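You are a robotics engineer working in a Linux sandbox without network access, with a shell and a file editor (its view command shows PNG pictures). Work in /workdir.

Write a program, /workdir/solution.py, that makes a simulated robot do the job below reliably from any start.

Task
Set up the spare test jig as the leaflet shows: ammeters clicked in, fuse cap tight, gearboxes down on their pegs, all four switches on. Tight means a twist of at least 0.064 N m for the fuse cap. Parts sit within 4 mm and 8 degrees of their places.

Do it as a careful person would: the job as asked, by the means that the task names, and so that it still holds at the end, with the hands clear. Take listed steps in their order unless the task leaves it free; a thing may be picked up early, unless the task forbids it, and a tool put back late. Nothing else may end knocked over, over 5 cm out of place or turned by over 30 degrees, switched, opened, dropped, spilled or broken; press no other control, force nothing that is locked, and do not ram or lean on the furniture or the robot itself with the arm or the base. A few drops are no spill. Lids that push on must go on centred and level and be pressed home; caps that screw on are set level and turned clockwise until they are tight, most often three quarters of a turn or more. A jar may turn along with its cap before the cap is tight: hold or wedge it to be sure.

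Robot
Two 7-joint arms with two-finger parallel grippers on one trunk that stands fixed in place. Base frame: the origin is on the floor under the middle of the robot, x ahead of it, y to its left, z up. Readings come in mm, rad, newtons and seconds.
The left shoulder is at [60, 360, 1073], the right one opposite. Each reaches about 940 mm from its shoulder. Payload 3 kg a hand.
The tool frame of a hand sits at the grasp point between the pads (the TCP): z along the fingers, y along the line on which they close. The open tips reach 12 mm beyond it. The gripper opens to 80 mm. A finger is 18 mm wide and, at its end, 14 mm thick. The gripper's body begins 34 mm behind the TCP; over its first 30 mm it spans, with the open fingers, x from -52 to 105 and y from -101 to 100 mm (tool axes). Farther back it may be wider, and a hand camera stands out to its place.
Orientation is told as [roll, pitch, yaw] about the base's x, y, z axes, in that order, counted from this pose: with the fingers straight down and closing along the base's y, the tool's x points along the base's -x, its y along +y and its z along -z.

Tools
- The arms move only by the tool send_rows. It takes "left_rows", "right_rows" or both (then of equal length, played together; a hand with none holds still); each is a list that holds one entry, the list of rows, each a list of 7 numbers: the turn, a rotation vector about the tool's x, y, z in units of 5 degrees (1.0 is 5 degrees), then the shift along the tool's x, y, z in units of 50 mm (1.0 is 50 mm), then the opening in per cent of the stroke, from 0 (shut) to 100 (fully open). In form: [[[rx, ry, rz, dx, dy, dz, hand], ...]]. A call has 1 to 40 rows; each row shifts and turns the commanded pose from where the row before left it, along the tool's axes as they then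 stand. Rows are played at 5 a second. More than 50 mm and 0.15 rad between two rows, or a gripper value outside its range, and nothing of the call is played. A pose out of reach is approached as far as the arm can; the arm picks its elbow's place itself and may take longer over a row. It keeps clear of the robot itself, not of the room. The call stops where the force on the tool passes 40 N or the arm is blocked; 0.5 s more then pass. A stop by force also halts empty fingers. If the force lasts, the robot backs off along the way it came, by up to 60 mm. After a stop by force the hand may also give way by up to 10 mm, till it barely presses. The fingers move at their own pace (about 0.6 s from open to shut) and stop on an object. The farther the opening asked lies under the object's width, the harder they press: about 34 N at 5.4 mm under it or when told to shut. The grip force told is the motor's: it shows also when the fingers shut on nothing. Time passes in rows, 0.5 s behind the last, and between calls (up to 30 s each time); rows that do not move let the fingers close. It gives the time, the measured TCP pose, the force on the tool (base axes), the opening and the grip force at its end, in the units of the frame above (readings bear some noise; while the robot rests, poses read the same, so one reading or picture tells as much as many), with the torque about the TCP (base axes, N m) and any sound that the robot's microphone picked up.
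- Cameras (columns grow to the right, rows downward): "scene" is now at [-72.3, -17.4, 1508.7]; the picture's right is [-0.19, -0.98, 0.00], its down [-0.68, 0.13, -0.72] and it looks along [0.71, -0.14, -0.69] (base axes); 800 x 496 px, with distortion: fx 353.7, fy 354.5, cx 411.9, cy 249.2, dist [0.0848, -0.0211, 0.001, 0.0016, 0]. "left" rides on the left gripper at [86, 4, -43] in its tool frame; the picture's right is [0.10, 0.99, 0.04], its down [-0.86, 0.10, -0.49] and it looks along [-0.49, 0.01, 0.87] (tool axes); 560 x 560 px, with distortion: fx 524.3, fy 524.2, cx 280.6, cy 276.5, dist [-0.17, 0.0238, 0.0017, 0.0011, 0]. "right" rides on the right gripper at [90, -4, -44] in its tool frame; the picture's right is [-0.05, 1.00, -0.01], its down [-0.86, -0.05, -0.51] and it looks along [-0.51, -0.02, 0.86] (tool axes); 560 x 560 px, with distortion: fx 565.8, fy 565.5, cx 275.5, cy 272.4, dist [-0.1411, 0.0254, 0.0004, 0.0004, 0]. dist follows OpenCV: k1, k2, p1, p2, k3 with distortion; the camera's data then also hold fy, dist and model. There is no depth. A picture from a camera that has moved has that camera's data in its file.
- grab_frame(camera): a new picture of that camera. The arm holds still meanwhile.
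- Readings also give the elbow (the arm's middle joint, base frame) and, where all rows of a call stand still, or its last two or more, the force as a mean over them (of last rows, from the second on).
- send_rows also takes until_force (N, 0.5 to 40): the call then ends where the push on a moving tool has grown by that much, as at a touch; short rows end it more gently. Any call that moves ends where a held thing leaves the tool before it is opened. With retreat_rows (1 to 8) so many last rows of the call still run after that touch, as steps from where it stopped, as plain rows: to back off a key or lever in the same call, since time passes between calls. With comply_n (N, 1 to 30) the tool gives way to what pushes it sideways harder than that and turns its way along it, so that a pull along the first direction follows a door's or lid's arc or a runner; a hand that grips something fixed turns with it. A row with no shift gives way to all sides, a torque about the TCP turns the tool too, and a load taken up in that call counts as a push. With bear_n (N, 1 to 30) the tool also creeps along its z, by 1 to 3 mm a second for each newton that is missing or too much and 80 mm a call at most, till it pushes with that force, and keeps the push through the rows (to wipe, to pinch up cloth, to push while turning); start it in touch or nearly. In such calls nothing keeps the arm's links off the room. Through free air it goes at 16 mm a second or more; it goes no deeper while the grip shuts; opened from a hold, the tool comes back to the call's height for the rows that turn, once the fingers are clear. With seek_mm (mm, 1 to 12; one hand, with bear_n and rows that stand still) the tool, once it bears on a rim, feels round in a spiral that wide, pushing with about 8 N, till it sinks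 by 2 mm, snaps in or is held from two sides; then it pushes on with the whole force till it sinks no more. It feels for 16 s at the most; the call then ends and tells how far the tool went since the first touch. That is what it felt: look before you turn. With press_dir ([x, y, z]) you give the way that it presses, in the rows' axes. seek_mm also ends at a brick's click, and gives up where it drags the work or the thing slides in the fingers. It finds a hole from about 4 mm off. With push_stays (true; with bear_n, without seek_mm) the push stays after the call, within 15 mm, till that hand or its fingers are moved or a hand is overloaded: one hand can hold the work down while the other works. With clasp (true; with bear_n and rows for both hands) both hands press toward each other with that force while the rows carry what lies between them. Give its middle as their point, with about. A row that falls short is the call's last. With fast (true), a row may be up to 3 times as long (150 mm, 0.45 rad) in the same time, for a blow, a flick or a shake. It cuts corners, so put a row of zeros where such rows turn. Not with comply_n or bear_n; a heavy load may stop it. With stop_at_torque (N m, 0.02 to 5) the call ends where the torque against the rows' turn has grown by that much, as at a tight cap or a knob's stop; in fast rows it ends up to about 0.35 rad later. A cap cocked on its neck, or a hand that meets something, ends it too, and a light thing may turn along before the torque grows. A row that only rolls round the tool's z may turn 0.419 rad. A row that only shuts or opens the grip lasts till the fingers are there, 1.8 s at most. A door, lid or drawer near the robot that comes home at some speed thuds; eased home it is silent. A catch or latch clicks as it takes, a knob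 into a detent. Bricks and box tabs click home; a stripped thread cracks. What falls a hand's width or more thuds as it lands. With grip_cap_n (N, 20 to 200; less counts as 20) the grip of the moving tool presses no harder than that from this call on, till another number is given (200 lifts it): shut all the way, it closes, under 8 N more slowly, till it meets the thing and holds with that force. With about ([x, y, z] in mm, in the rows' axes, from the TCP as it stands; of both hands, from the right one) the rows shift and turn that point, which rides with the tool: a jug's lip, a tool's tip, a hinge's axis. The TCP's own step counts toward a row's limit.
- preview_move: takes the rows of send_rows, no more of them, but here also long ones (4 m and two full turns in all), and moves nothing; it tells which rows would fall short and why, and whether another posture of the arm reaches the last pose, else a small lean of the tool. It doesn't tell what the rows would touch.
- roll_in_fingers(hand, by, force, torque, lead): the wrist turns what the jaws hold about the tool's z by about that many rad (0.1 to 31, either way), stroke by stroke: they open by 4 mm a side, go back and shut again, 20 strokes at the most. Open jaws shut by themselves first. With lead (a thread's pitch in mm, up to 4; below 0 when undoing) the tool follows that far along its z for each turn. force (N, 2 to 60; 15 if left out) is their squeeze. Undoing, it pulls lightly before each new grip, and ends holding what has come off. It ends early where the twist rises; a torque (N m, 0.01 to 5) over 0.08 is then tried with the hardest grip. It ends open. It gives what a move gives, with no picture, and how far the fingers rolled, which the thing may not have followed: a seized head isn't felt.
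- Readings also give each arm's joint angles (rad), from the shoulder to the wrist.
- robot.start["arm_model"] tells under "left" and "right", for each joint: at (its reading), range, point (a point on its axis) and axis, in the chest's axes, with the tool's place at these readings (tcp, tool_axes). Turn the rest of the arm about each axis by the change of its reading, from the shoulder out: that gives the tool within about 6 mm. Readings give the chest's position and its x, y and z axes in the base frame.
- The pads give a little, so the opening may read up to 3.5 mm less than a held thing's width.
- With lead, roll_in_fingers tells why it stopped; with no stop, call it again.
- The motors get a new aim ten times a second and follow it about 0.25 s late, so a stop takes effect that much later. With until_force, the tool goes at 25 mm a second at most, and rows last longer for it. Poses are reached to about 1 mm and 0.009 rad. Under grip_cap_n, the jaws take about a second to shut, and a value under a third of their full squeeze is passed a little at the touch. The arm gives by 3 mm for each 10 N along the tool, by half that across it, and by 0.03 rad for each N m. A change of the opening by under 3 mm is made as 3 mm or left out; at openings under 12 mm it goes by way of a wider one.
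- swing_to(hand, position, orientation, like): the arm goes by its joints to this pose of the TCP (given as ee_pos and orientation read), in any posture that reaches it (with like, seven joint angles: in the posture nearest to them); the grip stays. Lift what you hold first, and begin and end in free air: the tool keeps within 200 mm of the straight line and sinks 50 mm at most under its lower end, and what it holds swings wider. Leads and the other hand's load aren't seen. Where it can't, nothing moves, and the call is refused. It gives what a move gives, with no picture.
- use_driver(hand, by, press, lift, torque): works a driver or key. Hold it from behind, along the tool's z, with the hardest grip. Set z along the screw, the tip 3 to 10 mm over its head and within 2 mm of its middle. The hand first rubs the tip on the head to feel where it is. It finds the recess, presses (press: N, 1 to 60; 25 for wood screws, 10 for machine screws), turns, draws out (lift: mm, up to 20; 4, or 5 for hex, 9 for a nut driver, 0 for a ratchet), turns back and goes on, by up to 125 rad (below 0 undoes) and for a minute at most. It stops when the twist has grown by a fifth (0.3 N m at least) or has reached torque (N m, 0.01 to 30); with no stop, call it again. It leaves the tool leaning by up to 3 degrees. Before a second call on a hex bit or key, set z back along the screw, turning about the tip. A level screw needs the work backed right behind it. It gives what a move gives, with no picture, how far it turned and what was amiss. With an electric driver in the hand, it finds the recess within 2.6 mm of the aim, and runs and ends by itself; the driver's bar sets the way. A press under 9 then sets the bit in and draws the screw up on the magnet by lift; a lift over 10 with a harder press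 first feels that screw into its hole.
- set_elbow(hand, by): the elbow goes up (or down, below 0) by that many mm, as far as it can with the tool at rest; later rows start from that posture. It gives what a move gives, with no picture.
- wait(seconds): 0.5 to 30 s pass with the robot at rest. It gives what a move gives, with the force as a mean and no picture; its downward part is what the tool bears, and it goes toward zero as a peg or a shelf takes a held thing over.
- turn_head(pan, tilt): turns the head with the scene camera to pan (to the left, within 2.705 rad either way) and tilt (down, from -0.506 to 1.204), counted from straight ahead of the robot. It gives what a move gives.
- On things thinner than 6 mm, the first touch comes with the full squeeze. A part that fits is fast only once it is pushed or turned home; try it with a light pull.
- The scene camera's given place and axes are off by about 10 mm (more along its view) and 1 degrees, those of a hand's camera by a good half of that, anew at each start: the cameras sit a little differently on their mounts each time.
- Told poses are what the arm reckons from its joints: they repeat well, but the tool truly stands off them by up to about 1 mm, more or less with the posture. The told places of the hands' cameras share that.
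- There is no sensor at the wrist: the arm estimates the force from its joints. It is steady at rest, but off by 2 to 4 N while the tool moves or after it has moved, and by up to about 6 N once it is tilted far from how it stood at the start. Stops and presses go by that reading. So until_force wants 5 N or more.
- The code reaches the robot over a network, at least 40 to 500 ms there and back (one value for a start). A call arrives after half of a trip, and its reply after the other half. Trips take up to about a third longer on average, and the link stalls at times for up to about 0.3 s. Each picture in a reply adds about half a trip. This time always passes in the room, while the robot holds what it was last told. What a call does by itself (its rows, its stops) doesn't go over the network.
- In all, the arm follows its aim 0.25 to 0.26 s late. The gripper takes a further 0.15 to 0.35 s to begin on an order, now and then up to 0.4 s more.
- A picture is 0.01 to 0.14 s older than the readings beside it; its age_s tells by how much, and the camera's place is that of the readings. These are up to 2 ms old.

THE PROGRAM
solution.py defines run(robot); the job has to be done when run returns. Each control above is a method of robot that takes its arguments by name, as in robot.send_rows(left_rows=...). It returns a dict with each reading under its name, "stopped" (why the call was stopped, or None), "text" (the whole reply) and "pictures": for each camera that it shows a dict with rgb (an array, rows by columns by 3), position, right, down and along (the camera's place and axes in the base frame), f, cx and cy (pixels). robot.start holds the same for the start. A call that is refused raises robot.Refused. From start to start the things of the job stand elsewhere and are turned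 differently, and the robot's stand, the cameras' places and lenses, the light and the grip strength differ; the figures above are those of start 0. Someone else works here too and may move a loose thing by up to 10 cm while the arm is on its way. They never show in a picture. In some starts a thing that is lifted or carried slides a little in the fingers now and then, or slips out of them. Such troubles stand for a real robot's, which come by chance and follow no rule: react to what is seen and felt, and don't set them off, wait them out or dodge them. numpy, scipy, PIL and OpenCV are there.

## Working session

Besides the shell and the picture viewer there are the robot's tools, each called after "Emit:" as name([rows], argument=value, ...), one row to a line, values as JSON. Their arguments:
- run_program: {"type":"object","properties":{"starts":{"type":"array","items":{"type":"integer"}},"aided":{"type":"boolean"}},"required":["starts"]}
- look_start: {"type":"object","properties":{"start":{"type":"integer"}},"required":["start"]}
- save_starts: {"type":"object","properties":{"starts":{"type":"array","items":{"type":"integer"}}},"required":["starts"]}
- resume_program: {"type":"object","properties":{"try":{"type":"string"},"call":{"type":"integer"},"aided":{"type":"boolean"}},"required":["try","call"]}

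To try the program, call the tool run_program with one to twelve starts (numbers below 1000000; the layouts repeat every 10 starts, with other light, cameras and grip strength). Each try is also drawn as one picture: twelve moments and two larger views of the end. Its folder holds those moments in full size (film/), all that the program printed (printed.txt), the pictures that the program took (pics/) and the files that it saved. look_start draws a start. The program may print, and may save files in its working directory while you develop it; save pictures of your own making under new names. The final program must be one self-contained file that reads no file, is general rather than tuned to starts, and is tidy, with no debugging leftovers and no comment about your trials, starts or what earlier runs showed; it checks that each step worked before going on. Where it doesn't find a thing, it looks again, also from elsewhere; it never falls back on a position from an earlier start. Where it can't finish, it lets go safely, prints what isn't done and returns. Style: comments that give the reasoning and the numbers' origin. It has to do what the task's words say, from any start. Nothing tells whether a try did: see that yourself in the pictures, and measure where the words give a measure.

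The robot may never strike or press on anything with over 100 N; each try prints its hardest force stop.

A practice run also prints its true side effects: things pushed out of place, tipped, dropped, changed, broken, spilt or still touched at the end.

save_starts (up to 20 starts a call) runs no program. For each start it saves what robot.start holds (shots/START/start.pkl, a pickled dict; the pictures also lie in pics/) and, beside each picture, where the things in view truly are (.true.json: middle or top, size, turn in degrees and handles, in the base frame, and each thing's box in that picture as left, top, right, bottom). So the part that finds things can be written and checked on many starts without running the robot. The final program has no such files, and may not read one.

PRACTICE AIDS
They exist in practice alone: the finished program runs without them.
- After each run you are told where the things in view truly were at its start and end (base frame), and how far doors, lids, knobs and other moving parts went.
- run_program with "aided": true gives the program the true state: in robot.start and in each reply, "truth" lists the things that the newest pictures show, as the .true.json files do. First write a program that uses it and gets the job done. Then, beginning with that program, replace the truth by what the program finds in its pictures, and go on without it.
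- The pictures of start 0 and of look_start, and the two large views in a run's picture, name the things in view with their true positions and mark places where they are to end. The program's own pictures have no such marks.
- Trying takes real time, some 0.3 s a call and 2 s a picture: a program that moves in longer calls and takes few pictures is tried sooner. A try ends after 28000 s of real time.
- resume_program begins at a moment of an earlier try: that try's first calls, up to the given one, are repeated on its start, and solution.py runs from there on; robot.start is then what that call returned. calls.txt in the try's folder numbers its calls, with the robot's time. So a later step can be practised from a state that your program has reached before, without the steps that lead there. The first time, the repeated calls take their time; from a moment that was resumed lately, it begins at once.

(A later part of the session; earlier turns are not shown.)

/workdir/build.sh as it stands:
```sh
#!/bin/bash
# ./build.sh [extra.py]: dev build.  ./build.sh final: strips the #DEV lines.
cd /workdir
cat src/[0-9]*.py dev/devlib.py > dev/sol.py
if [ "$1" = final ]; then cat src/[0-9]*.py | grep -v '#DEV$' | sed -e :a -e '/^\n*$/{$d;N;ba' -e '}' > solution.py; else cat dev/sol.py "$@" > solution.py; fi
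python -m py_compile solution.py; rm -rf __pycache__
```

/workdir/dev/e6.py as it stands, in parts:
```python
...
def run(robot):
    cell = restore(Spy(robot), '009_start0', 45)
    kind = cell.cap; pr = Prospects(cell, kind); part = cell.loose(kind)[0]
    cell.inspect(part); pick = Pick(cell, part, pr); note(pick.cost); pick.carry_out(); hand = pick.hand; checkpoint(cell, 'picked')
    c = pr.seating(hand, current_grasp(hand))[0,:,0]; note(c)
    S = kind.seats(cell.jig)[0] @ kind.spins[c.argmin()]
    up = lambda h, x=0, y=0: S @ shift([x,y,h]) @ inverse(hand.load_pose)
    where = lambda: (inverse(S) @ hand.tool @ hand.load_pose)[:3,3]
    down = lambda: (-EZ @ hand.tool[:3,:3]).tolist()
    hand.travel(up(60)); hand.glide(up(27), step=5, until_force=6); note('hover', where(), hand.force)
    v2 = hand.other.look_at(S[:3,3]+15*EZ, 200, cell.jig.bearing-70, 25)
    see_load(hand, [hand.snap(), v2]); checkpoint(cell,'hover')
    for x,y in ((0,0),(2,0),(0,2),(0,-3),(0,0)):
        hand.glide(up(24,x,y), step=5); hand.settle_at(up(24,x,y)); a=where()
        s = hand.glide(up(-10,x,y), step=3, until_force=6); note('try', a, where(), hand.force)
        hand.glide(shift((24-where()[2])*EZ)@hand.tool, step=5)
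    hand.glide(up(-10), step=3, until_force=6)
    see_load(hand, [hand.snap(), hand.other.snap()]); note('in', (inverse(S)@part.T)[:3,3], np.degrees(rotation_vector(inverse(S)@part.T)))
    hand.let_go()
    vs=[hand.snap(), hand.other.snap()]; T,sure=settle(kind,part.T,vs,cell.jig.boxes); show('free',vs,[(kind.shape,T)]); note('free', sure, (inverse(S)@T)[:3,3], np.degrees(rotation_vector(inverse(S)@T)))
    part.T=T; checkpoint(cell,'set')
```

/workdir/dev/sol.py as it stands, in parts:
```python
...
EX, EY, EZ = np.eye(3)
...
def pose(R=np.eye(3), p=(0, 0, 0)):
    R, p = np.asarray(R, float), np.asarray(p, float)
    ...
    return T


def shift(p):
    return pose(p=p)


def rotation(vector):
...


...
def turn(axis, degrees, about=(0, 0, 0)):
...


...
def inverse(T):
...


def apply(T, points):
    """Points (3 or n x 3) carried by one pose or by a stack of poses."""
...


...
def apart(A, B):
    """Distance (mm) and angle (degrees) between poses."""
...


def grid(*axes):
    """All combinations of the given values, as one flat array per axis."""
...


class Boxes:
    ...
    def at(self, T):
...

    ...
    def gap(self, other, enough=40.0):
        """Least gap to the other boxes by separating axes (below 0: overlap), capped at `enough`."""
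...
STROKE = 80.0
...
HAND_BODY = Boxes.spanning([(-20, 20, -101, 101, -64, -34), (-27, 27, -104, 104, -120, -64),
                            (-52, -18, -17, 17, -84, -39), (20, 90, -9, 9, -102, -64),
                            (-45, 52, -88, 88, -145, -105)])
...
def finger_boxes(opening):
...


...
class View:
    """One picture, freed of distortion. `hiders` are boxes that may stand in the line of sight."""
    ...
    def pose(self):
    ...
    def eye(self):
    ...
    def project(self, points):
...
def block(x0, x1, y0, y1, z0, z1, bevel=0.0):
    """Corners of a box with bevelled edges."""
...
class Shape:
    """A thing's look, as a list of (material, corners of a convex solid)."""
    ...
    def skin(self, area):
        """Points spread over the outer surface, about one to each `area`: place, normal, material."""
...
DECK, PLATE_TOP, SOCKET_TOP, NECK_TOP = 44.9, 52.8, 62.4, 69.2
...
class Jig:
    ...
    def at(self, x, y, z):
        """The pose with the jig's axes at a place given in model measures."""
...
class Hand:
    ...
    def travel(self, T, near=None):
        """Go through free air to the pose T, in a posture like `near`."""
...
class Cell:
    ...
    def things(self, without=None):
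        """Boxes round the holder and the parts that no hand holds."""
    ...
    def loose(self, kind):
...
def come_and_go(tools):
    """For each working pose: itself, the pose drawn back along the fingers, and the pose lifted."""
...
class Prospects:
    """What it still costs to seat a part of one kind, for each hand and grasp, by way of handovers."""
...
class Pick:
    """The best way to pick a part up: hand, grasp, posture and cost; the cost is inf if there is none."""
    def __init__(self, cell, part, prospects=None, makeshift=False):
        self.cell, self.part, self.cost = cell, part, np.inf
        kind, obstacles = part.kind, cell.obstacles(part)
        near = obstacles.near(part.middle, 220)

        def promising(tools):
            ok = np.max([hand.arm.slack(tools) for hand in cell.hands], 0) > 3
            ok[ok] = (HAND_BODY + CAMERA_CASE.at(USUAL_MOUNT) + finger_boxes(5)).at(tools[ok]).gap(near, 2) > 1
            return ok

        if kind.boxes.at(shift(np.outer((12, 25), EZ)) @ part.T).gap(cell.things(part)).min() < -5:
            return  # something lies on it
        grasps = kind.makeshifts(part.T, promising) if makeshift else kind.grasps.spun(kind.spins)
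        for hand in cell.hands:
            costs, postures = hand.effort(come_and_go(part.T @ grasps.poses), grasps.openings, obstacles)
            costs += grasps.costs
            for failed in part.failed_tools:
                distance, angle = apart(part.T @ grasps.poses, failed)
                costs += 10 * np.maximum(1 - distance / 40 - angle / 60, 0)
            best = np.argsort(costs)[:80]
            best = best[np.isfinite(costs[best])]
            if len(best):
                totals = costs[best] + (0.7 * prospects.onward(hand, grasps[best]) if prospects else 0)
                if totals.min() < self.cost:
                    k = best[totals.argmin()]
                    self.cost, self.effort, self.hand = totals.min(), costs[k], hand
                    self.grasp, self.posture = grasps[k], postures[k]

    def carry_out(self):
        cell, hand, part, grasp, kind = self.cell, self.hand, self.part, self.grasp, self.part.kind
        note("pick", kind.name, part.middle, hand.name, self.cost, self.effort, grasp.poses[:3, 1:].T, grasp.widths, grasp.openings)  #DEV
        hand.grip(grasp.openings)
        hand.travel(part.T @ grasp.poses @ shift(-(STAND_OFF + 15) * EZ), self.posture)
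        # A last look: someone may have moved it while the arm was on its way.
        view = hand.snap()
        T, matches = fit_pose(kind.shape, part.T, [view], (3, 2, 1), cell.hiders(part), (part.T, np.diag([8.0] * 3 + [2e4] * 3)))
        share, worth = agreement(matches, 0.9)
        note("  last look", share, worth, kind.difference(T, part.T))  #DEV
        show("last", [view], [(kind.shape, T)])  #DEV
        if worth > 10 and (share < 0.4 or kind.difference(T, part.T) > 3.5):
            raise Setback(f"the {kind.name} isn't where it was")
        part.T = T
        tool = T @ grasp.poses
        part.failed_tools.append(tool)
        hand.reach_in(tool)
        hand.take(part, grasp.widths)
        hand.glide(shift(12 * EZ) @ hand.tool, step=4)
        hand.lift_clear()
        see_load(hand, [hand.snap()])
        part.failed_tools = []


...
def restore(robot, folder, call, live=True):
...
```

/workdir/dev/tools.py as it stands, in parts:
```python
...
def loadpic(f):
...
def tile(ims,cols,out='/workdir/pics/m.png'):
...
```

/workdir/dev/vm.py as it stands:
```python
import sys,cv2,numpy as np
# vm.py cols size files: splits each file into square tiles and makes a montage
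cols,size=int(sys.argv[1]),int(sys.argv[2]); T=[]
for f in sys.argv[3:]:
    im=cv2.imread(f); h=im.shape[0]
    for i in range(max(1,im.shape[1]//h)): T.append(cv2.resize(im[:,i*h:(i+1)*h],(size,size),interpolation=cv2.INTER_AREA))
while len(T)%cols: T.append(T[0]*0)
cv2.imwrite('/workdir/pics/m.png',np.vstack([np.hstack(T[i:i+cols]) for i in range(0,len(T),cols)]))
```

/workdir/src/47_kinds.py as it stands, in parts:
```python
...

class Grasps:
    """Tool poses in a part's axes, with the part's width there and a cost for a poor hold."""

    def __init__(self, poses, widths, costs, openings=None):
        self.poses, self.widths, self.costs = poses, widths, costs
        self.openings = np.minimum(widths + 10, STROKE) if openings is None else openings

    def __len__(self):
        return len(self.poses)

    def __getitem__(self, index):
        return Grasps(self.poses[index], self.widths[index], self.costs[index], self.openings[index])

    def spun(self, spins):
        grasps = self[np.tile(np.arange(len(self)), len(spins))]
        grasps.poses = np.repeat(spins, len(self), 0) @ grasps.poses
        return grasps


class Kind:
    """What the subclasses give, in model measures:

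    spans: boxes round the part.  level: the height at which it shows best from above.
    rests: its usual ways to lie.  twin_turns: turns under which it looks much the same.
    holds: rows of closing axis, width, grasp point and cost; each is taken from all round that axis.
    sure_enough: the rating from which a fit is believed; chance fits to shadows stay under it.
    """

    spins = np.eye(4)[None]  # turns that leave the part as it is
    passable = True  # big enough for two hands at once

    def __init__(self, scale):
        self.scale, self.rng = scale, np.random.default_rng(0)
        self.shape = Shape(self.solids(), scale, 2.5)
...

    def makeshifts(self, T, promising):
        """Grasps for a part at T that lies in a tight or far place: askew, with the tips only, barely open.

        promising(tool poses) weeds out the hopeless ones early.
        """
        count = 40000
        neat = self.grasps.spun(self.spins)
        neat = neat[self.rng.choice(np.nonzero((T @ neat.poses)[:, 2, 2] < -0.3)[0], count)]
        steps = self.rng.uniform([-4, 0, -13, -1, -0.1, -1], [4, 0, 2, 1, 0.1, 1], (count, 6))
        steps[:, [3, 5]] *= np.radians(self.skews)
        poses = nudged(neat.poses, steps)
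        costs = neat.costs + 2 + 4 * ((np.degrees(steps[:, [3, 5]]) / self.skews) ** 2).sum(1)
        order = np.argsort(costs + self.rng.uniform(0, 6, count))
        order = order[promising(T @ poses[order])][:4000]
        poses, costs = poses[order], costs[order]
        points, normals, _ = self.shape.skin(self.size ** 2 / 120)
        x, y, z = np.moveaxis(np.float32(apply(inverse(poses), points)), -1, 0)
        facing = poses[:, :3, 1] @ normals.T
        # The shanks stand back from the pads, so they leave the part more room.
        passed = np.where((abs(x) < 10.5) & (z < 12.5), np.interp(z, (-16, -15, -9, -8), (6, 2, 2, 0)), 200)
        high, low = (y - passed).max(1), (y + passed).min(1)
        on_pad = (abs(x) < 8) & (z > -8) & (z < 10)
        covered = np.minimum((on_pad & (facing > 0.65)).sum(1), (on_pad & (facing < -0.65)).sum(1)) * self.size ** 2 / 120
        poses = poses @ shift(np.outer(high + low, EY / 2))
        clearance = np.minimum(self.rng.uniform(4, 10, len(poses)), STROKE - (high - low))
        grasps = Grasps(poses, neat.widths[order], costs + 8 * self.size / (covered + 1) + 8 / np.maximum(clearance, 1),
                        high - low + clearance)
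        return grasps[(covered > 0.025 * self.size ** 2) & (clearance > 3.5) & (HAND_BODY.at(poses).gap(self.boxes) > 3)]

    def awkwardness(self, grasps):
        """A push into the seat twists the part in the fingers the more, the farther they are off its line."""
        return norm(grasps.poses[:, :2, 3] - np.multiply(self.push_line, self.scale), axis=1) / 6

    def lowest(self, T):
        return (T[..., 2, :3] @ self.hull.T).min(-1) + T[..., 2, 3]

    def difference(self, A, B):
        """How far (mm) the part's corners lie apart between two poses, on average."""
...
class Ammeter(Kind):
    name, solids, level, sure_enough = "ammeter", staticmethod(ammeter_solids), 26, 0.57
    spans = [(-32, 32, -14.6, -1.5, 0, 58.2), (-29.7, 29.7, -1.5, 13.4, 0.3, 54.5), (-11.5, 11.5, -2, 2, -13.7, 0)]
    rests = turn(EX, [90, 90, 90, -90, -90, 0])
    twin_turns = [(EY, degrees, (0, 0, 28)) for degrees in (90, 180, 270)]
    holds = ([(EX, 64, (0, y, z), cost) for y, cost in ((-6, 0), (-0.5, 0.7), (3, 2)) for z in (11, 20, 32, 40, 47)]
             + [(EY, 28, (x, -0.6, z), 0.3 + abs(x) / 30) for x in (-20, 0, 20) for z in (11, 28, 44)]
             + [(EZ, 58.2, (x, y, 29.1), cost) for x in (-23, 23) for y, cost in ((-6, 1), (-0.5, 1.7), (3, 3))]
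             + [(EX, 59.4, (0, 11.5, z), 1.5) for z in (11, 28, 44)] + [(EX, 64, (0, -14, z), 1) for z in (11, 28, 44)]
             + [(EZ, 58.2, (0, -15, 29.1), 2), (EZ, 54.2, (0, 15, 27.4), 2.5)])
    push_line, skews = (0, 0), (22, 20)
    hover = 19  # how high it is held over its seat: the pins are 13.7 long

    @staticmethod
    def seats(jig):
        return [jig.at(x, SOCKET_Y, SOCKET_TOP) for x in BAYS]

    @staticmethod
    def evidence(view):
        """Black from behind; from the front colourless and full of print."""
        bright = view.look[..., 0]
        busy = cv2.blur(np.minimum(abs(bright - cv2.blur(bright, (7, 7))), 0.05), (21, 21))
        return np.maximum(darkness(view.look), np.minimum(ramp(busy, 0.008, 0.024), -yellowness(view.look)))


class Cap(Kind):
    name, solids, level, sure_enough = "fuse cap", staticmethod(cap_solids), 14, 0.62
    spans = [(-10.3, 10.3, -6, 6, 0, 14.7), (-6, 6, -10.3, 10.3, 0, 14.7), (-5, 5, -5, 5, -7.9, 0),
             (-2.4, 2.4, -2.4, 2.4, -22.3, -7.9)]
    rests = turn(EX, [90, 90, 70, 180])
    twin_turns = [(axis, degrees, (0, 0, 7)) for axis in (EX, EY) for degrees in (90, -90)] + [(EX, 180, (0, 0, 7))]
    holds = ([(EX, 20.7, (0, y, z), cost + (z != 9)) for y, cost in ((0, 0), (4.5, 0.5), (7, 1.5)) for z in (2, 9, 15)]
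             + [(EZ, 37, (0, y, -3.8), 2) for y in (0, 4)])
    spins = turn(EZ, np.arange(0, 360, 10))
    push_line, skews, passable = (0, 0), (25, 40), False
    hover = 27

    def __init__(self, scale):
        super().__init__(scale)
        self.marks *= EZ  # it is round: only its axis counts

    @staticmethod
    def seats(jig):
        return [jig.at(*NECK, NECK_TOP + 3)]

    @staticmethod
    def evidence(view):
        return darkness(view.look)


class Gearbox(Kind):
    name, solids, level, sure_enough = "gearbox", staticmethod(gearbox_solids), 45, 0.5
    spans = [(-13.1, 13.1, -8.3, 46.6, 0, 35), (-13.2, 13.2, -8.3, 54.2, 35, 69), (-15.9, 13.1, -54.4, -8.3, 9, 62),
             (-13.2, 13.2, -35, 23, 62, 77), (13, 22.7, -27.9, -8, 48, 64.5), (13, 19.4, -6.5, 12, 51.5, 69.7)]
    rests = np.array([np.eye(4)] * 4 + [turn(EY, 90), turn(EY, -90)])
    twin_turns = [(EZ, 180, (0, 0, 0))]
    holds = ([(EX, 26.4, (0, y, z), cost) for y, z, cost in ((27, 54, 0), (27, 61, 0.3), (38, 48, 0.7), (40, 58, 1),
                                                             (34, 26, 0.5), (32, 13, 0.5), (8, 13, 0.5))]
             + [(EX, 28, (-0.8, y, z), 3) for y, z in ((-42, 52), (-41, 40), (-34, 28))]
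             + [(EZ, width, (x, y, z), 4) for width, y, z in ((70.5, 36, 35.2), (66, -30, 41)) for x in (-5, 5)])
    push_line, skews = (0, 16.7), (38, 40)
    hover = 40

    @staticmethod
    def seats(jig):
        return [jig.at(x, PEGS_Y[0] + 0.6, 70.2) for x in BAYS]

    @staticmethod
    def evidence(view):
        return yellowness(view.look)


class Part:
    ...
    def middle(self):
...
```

```bash
cd /workdir
python - <<'E'
p='src/47_kinds.py'; s=open(p).read()
a=s.index('class Grasps:'); b=s.index('class Kind:')
s=s[:a]+'''class Grasps:
    """Tool poses in a part's axes, with the part's width there and a cost for a poor hold.

    `entries` are the poses at which the fingers shut; a part that lies askew between them then
    turns flat to the pads, which gives `poses`.
    """

    def __init__(self, poses, widths, costs, openings=None, entries=None):
        self.poses, self.widths, self.costs = poses, widths, costs
        self.openings = np.minimum(widths + 10, STROKE) if openings is None else openings
        self.entries = poses if entries is None else entries

    def __len__(self):
        return len(self.poses)

    def __getitem__(self, index):
        return Grasps(*(field[index] for field in (self.poses, self.widths, self.costs, self.openings, self.entries)))

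    def spun(self, spins):
        grasps = self[np.tile(np.arange(len(self)), len(spins))]
        grasps.poses = grasps.entries = np.repeat(spins, len(self), 0) @ grasps.poses
        return grasps


'''+s[b:]
a=s.index('    def makeshifts('); b=s.index('    def awkwardness')
s=s[:a]+'''    def makeshifts(self, T, promising):
        """Grasps for a part at T that lies in a tight or far place: askew, with the tips only, barely open.

        promising(tool poses) weeds out the hopeless ones early.
        """
        count, area = 60000, self.size ** 2 / 130
        neat = self.grasps.spun(self.spins)
        neat = neat[self.rng.choice(np.nonzero((T @ neat.poses)[:, 2, 2] < -0.3)[0], count)]
        poses = neat.poses @ shift(self.rng.uniform([-5, 0, -13], [5, 0, 2], (count, 3)))
        skews = self.rng.uniform(-1, 1, (count, 2)) * self.rng.choice([0.3, 1, 1], (count, 2))
        entries = poses @ pose(rotation(np.insert(np.radians(self.skews) * skews, 1, 0, 1)))
        costs = neat.costs + 1 + 5 * (skews ** 2).sum(1)
        order = np.argsort(costs + self.rng.uniform(0, 8, count))
        order = order[promising(T @ entries[order])][:6000]
        points, normals, _ = Shape([("black", block(*span)) for span in self.spans], self.scale, 50).skin(area)
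        grasps = Grasps(poses, neat.widths, costs, None, entries)[order]
        covered = np.zeros(len(grasps))
        for some in np.array_split(np.arange(len(grasps)), 8):
            x, y, z = np.moveaxis(apply(inverse(grasps.poses[some]), points), -1, 0)
            facing = grasps.poses[some, :3, 1] @ normals.T
            gripped = (abs(x) < 8) & (z > -8) & (z < 10) & (abs(y * facing - grasps.widths[some, None] / 2) < 1.6)
            x, y, z = np.moveaxis(apply(inverse(grasps.entries[some]), points), -1, 0)
            gripped &= (abs(x) < 8) & (z > -8) & (z < 10)
            covered[some] = area * np.minimum((gripped & (facing > 0.9)).sum(1), (gripped & (facing < -0.9)).sum(1))
            # The shanks stand back from the pads, so they leave the part more room.
            passed = np.where((abs(x) < 10.5) & (z < 12.5), np.interp(z, (-16, -15, -9, -8), (6, 2, 2, 0)), 200)
            high, low = (y - passed).max(1), (y + passed).min(1)
            grasps.entries[some] = grasps.entries[some] @ shift(np.outer(high + low, EY / 2))
            grasps.openings[some] = high - low
        clearance = np.minimum(self.rng.uniform(4, 10, len(grasps)), STROKE - grasps.openings)
        grasps.openings += clearance
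        grasps.costs += 8 * self.least_cover / (covered + 1) + 8 / np.maximum(clearance, 1)
        grasps = grasps[(covered > self.least_cover) & (clearance > 3.5)]
        return grasps[(HAND_BODY.at(grasps.entries).gap(self.boxes) > 3)
                      & (finger_boxes(grasps.widths).at(grasps.poses).gap(self.boxes) > -2)]

'''+s[b:]
s=s.replace('''    sure_enough: the rating''','''    skews: how far askew (degrees about the tool's x and z) a makeshift grasp may be.
    least_cover: the least area of it that each pad must meet.  push_line: x and y of its pins' middle.
    hover: how high over its seat it clears the jig.
    sure_enough: the rating''')
s=s.replace('''    spans = [(-32, 32, -14.6, -1.5, 0, 58.2), (-29.7, 29.7, -1.5, 13.4, 0.3, 54.5), (-11.5, 11.5, -2, 2, -13.7, 0)]''','''    spans = [(-32, 32, -14.6, 13.4, 0, 58.2), (-11.5, 11.5, -2, 2, -13.7, 0)]''')
a=s.index('    holds = ([(EX, 64'); b=s.index('    @staticmethod',a)
s=s[:a]+'''    holds = ([(EX, 64, (0, y, z), abs(y) / 12) for y in (-14, -6, -0.5, 5, 12) for z in (11, 22, 34, 46)]
             + [(EY, 28, (x, -0.6, z), 0.3 + abs(x) / 30) for x in (-20, 0, 20) for z in (11, 28, 44, 52)]
             + [(EZ, 58.2, (x, y, 29.1), 1) for x in (-23, 23) for y in (-6, 5)]
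             + [(EZ, 58.2, (x, y, 29.1), 2) for x in (-20, 0, 20) for y in (-15.5, 15.5)])
    skews, least_cover, push_line, hover = (22, 20), 35, (0, 0), 18

'''+s[b:]
s=s.replace("SOCKET_Y, SOCKET_TOP) for x","SOCKET_Y, SOCKET_TOP + 0.7) for x")
s=s.replace('''    spans = [(-10.3, 10.3, -6, 6, 0, 14.7), (-6, 6, -10.3, 10.3, 0, 14.7), (-5, 5, -5, 5, -7.9, 0),
             (-2.4, 2.4, -2.4, 2.4, -22.3, -7.9)]''','''    spans = [(-10.3, 10.3, -2, 2, 0, 14.7), (-2, 2, -10.3, 10.3, 0, 14.7), (-8, 8, -8, 8, 0, 14.6),
             (-5, 5, -5, 5, -7.9, 0), (-2.4, 2.4, -2.4, 2.4, -22.3, -7.9)]''')
s=s.replace('''    push_line, skews, passable = (0, 0), (25, 40), False
    hover = 27
''','''    skews, least_cover, push_line, hover, passable = (25, 30), 17, (0, 0), 26, False
''')
a=s.index('    spans = [(-13.1, 13.1, -8.3, 46.6'); b=s.index('    @staticmethod',a)
s=s[:a]+'''    spans = [(-13.1, 13.1, -8.3, 47, 0, 35), (-14, 14, -8.3, 54.2, 35, 66), (-13.6, 13.6, -26, 44, 66, 76),
             (-17.4, 12, -26, -8.3, 2, 66), (-17.4, 12, -38, -26, 7.2, 71.6), (-17.4, 12, -54.4, -38, 15, 63),
             (12, 22.6, -27.9, -8, 48, 64.5), (14, 19.4, -6.5, 12, 51.5, 69.7)]
    rests = np.array([np.eye(4)] * 4 + [turn(EY, 90), turn(EY, -90)])
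    twin_turns = [(EZ, 180, (0, 0, 0))]
    holds = ([(EX, 28, (0, y, z), cost) for y, z, cost in ((27, 54, 0), (27, 61, 0.3), (38, 48, 0.7), (40, 58, 1))]
             + [(EX, 26.2, (0, y, z), 0.5) for y, z in ((34, 24), (32, 13), (8, 13))]
             + [(EX, 29.4, (-2.7, y, z), 3) for y, z in ((-42, 50), (-41, 38), (-34, 28))]
             + [(EZ, 64.4, (x, -37, 39.4), 4) for x in (-8, 8)])
    skews, least_cover, push_line, hover = (38, 40), 60, (0, 16), 40

'''+s[b:]
open(p,'w').write(s)
E
grep -n "spun(self.spins)" src/47_kinds.py
```

```text
76:        neat = self.grasps.spun(self.spins)
```

```bash
cd /workdir && python - <<'E'
p='src/70_moving.py'; s=open(p).read()
s=s.replace("come_and_go(part.T @ grasps.poses), grasps.openings, obstacles)\n            costs += grasps.costs","come_and_go(part.T @ grasps.entries), grasps.openings, obstacles)\n            costs += grasps.costs")
s=s.replace("apart(part.T @ grasps.poses, failed)","apart(part.T @ grasps.entries, failed)")
s=s.replace("hand.travel(part.T @ grasp.poses @ shift","hand.travel(part.T @ grasp.entries @ shift").replace("tool = T @ grasp.poses\n","tool = T @ grasp.entries\n")
open(p,'w').write(s)
E
sed -i 's/pick = Pick(cell, part, pr);/pick = Pick(cell, part, pr, True);/' dev/e6.py; ./build.sh dev/e6.py; cd dev; cat > t1.py <<'E'
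from sol import *
class R: pass
cell=restore(R(),'009_start0',45,False); kind=cell.cap; pr=Prospects(cell,kind); t=time.time(); p=Pick(cell,cell.loose(kind)[0],pr,True); print(p.cost,p.effort,p.grasp.entries,p.grasp.openings,time.time()-t)
E
python t1.py
```

```text
Traceback (most recent call last):
  File "/workdir/dev/t1.py", line 3, in <module>
    cell=restore(R(),'009_start0',45,False); kind=cell.cap; pr=Prospects(cell,kind); t=time.time(); p=Pick(cell,cell.loose(kind)[0],pr,True); print(p.cost,p.effort,p.grasp.entries,p.grasp.openings,time.time()-t)
                                                                                                                                                           ^^^^^^^^
AttributeError: 'Pick' object has no attribute 'effort'
```

Emit:
resume_program(try="009_start0", call=45)

```text
start 0: the program crashed; ended at 87 s after 4 calls; force stops 0; side effects: none; picture: runs/018_start0/film.png
truly, at the start (base frame, mm): yellow gearbox middle [750.0, 218.0, 781.0], turned -119.0 degrees; yellow gearbox middle [774.0, 51.0, 775.0], turned 77.0 degrees; yellow gearbox middle [897.0, 95.0, 781.0], turned -100.0 degrees; yellow gearbox middle [872.0, 258.0, 775.0], turned 30.0 degrees; plug-in ammeter middle [699.0, -716.0, 750.0], turned 81.0 degrees; plug-in ammeter middle [564.0, -665.0, 750.0], turned -173.0 degrees; plug-in ammeter middle [692.0, -411.0, 753.0], turned -100.0 degrees; plug-in ammeter middle [494.0, -526.0, 750.0], turned -23.0 degrees; fuse cap middle [675.0, -472.0, 752.0], turned 13.0 degrees; spare jig first switch middle [652.0, 11.0, 799.0], turned to -0.0 degrees (shut 0.0, open 32.0); spare jig fourth switch middle [585.0, -278.0, 799.0], turned to -0.0 degrees (shut 0.0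, open 32.0); spare jig second switch middle [630.0, -85.0, 799.0], turned to -0.0 degrees (shut 0.0, open 32.0); spare jig third switch middle [608.0, -182.0, 799.0], turned to -0.0 degrees (shut 0.0, open 32.0); meter holder middle [669.0, -545.0, 751.0], turned -102.0 degrees
truly, at the end (base frame, mm): yellow gearbox middle [750.0, 218.0, 781.0], turned -119.0 degrees; yellow gearbox middle [774.0, 51.0, 775.0], turned 77.0 degrees; yellow gearbox middle [897.0, 95.0, 781.0], turned -100.0 degrees; yellow gearbox middle [872.0, 258.0, 775.0], turned 30.0 degrees; plug-in ammeter middle [699.0, -716.0, 750.0], turned 81.0 degrees; plug-in ammeter middle [564.0, -665.0, 750.0], turned -173.0 degrees; plug-in ammeter middle [692.0, -411.0, 753.0], turned -100.0 degrees; plug-in ammeter middle [494.0, -526.0, 750.0], turned -23.0 degrees; fuse cap middle [675.0, -472.0, 752.0], turned 13.0 degrees; meter holder middle [669.0, -545.0, 751.0], turned -102.0 degrees; test jig leaflet middle [1031.0, -354.0, 870.0], turned -101.0 degrees
truly, parts that move: spare jig first switch turns from 0 (shut) to 32 (open) degrees: -0 at the start, -0 to -0 on the way, -0 at the end; spare jig fourth switch turns from 0 (shut) to 32 (open) degrees: -0 at the start, -0 to -0 on the way, -0 at the end; spare jig second switch turns from 0 (shut) to 32 (open) degrees: -0 at the start, -0 to -0 on the way, -0 at the end; spare jig third switch turns from 0 (shut) to 32 (open) degrees: -0 at the start, -0 to -0 on the way, -0 at the end
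Traceback (most recent call last):
  File "solution.py", line 1867, in run
    cell.inspect(part); pick = Pick(cell, part, pr, True); note(pick.cost); pick.carry_out(); hand = pick.hand; checkpoint(cell, 'picked')
                                                                            ~~~~~~~~~~~~~~^^
  File "solution.py", line 1723, in carry_out
    cell, hand, part, grasp, kind = self.cell, self.hand, self.part, self.grasp, self.part.kind
                                               ^^^^^^^^^
AttributeError: 'Pick' object has no attribute 'hand'
```

```bash
cd /workdir && grep -v "until_force" runs/018_start0/log.txt; python dev/vm.py 4 400 runs/018_start0/v*.jpg
```

```text
49 86s   review ammeter [ 692.68 -411.02 753.05] 0.825 1.228
49 86s   review fuse cap [ 675.3 -472.07 751.89] 0.610 1.367
49 86s     searched 0.610 1.367
49 86s inf 
```

View /workdir/pics/m.png

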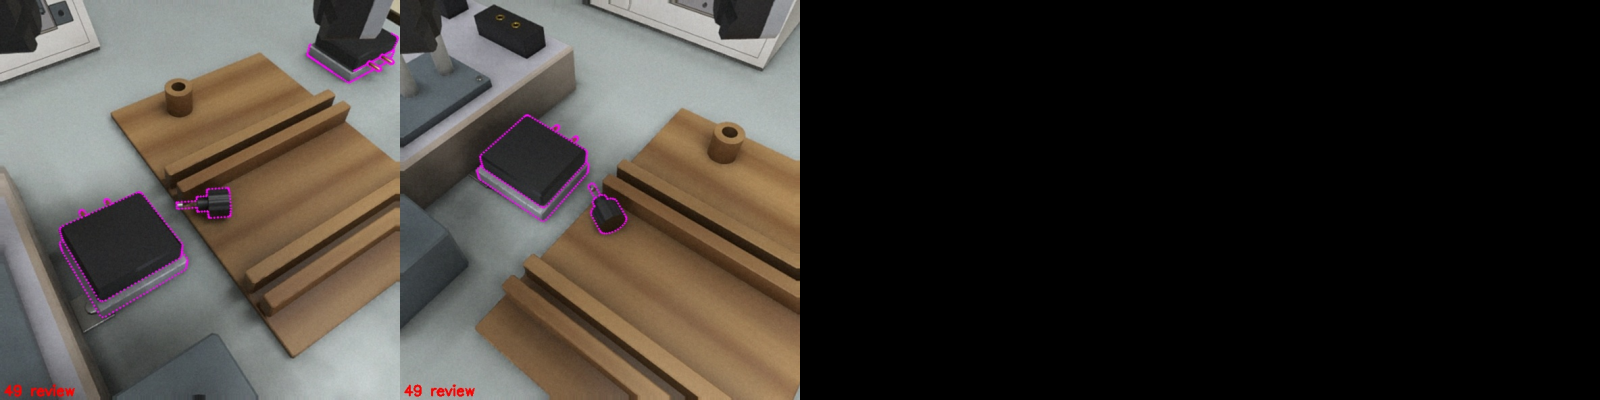

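```bash
cd /workdir/dev; cat > t1.py <<'E'
from data import *
class R: pass
cell=restore(R(),'009_start0',45,False); kind=cell.cap; part=cell.loose(kind)[0]
print(kind.boxes.at(shift(np.outer((0,12, 25), EZ)) @ part.T).gap(cell.things(part)))
H=cell.holder.poses[0]; print(apply(inverse(H),part.T[:3,3]), part.T[:3,2]@H[:3,:3])
def boxes(im,v,B):
    for T,h in zip(B.poses,B.halves):
        c=np.stack(grid((-1,1),(-1,1),(-1,1)),1); uv=v.project(apply(T,c*h)).astype(int)
        for i in range(8):
            for j in range(i):
                if (c[i]!=c[j]).sum()==1: cv2.line(im,tuple(uv[i]),tuple(uv[j]),(0,255,255),1,cv2.LINE_AA)
ims=[]
for f in sorted(glob.glob('../runs/018_start0/pics/*right.png'))[-2:]:
    v=View(loadpic(f),cell.hands[1].camera); im=v.rgb.copy(); boxes(im,v,cell.holder); ims.append(im[::-1,::-1])
tile(ims,2)
E
python t1.py
```

```text
[-1.18  4.02 11.06]
[-69.85 -11.98  12.08] [ 0.88 -0.48  0.02]
```

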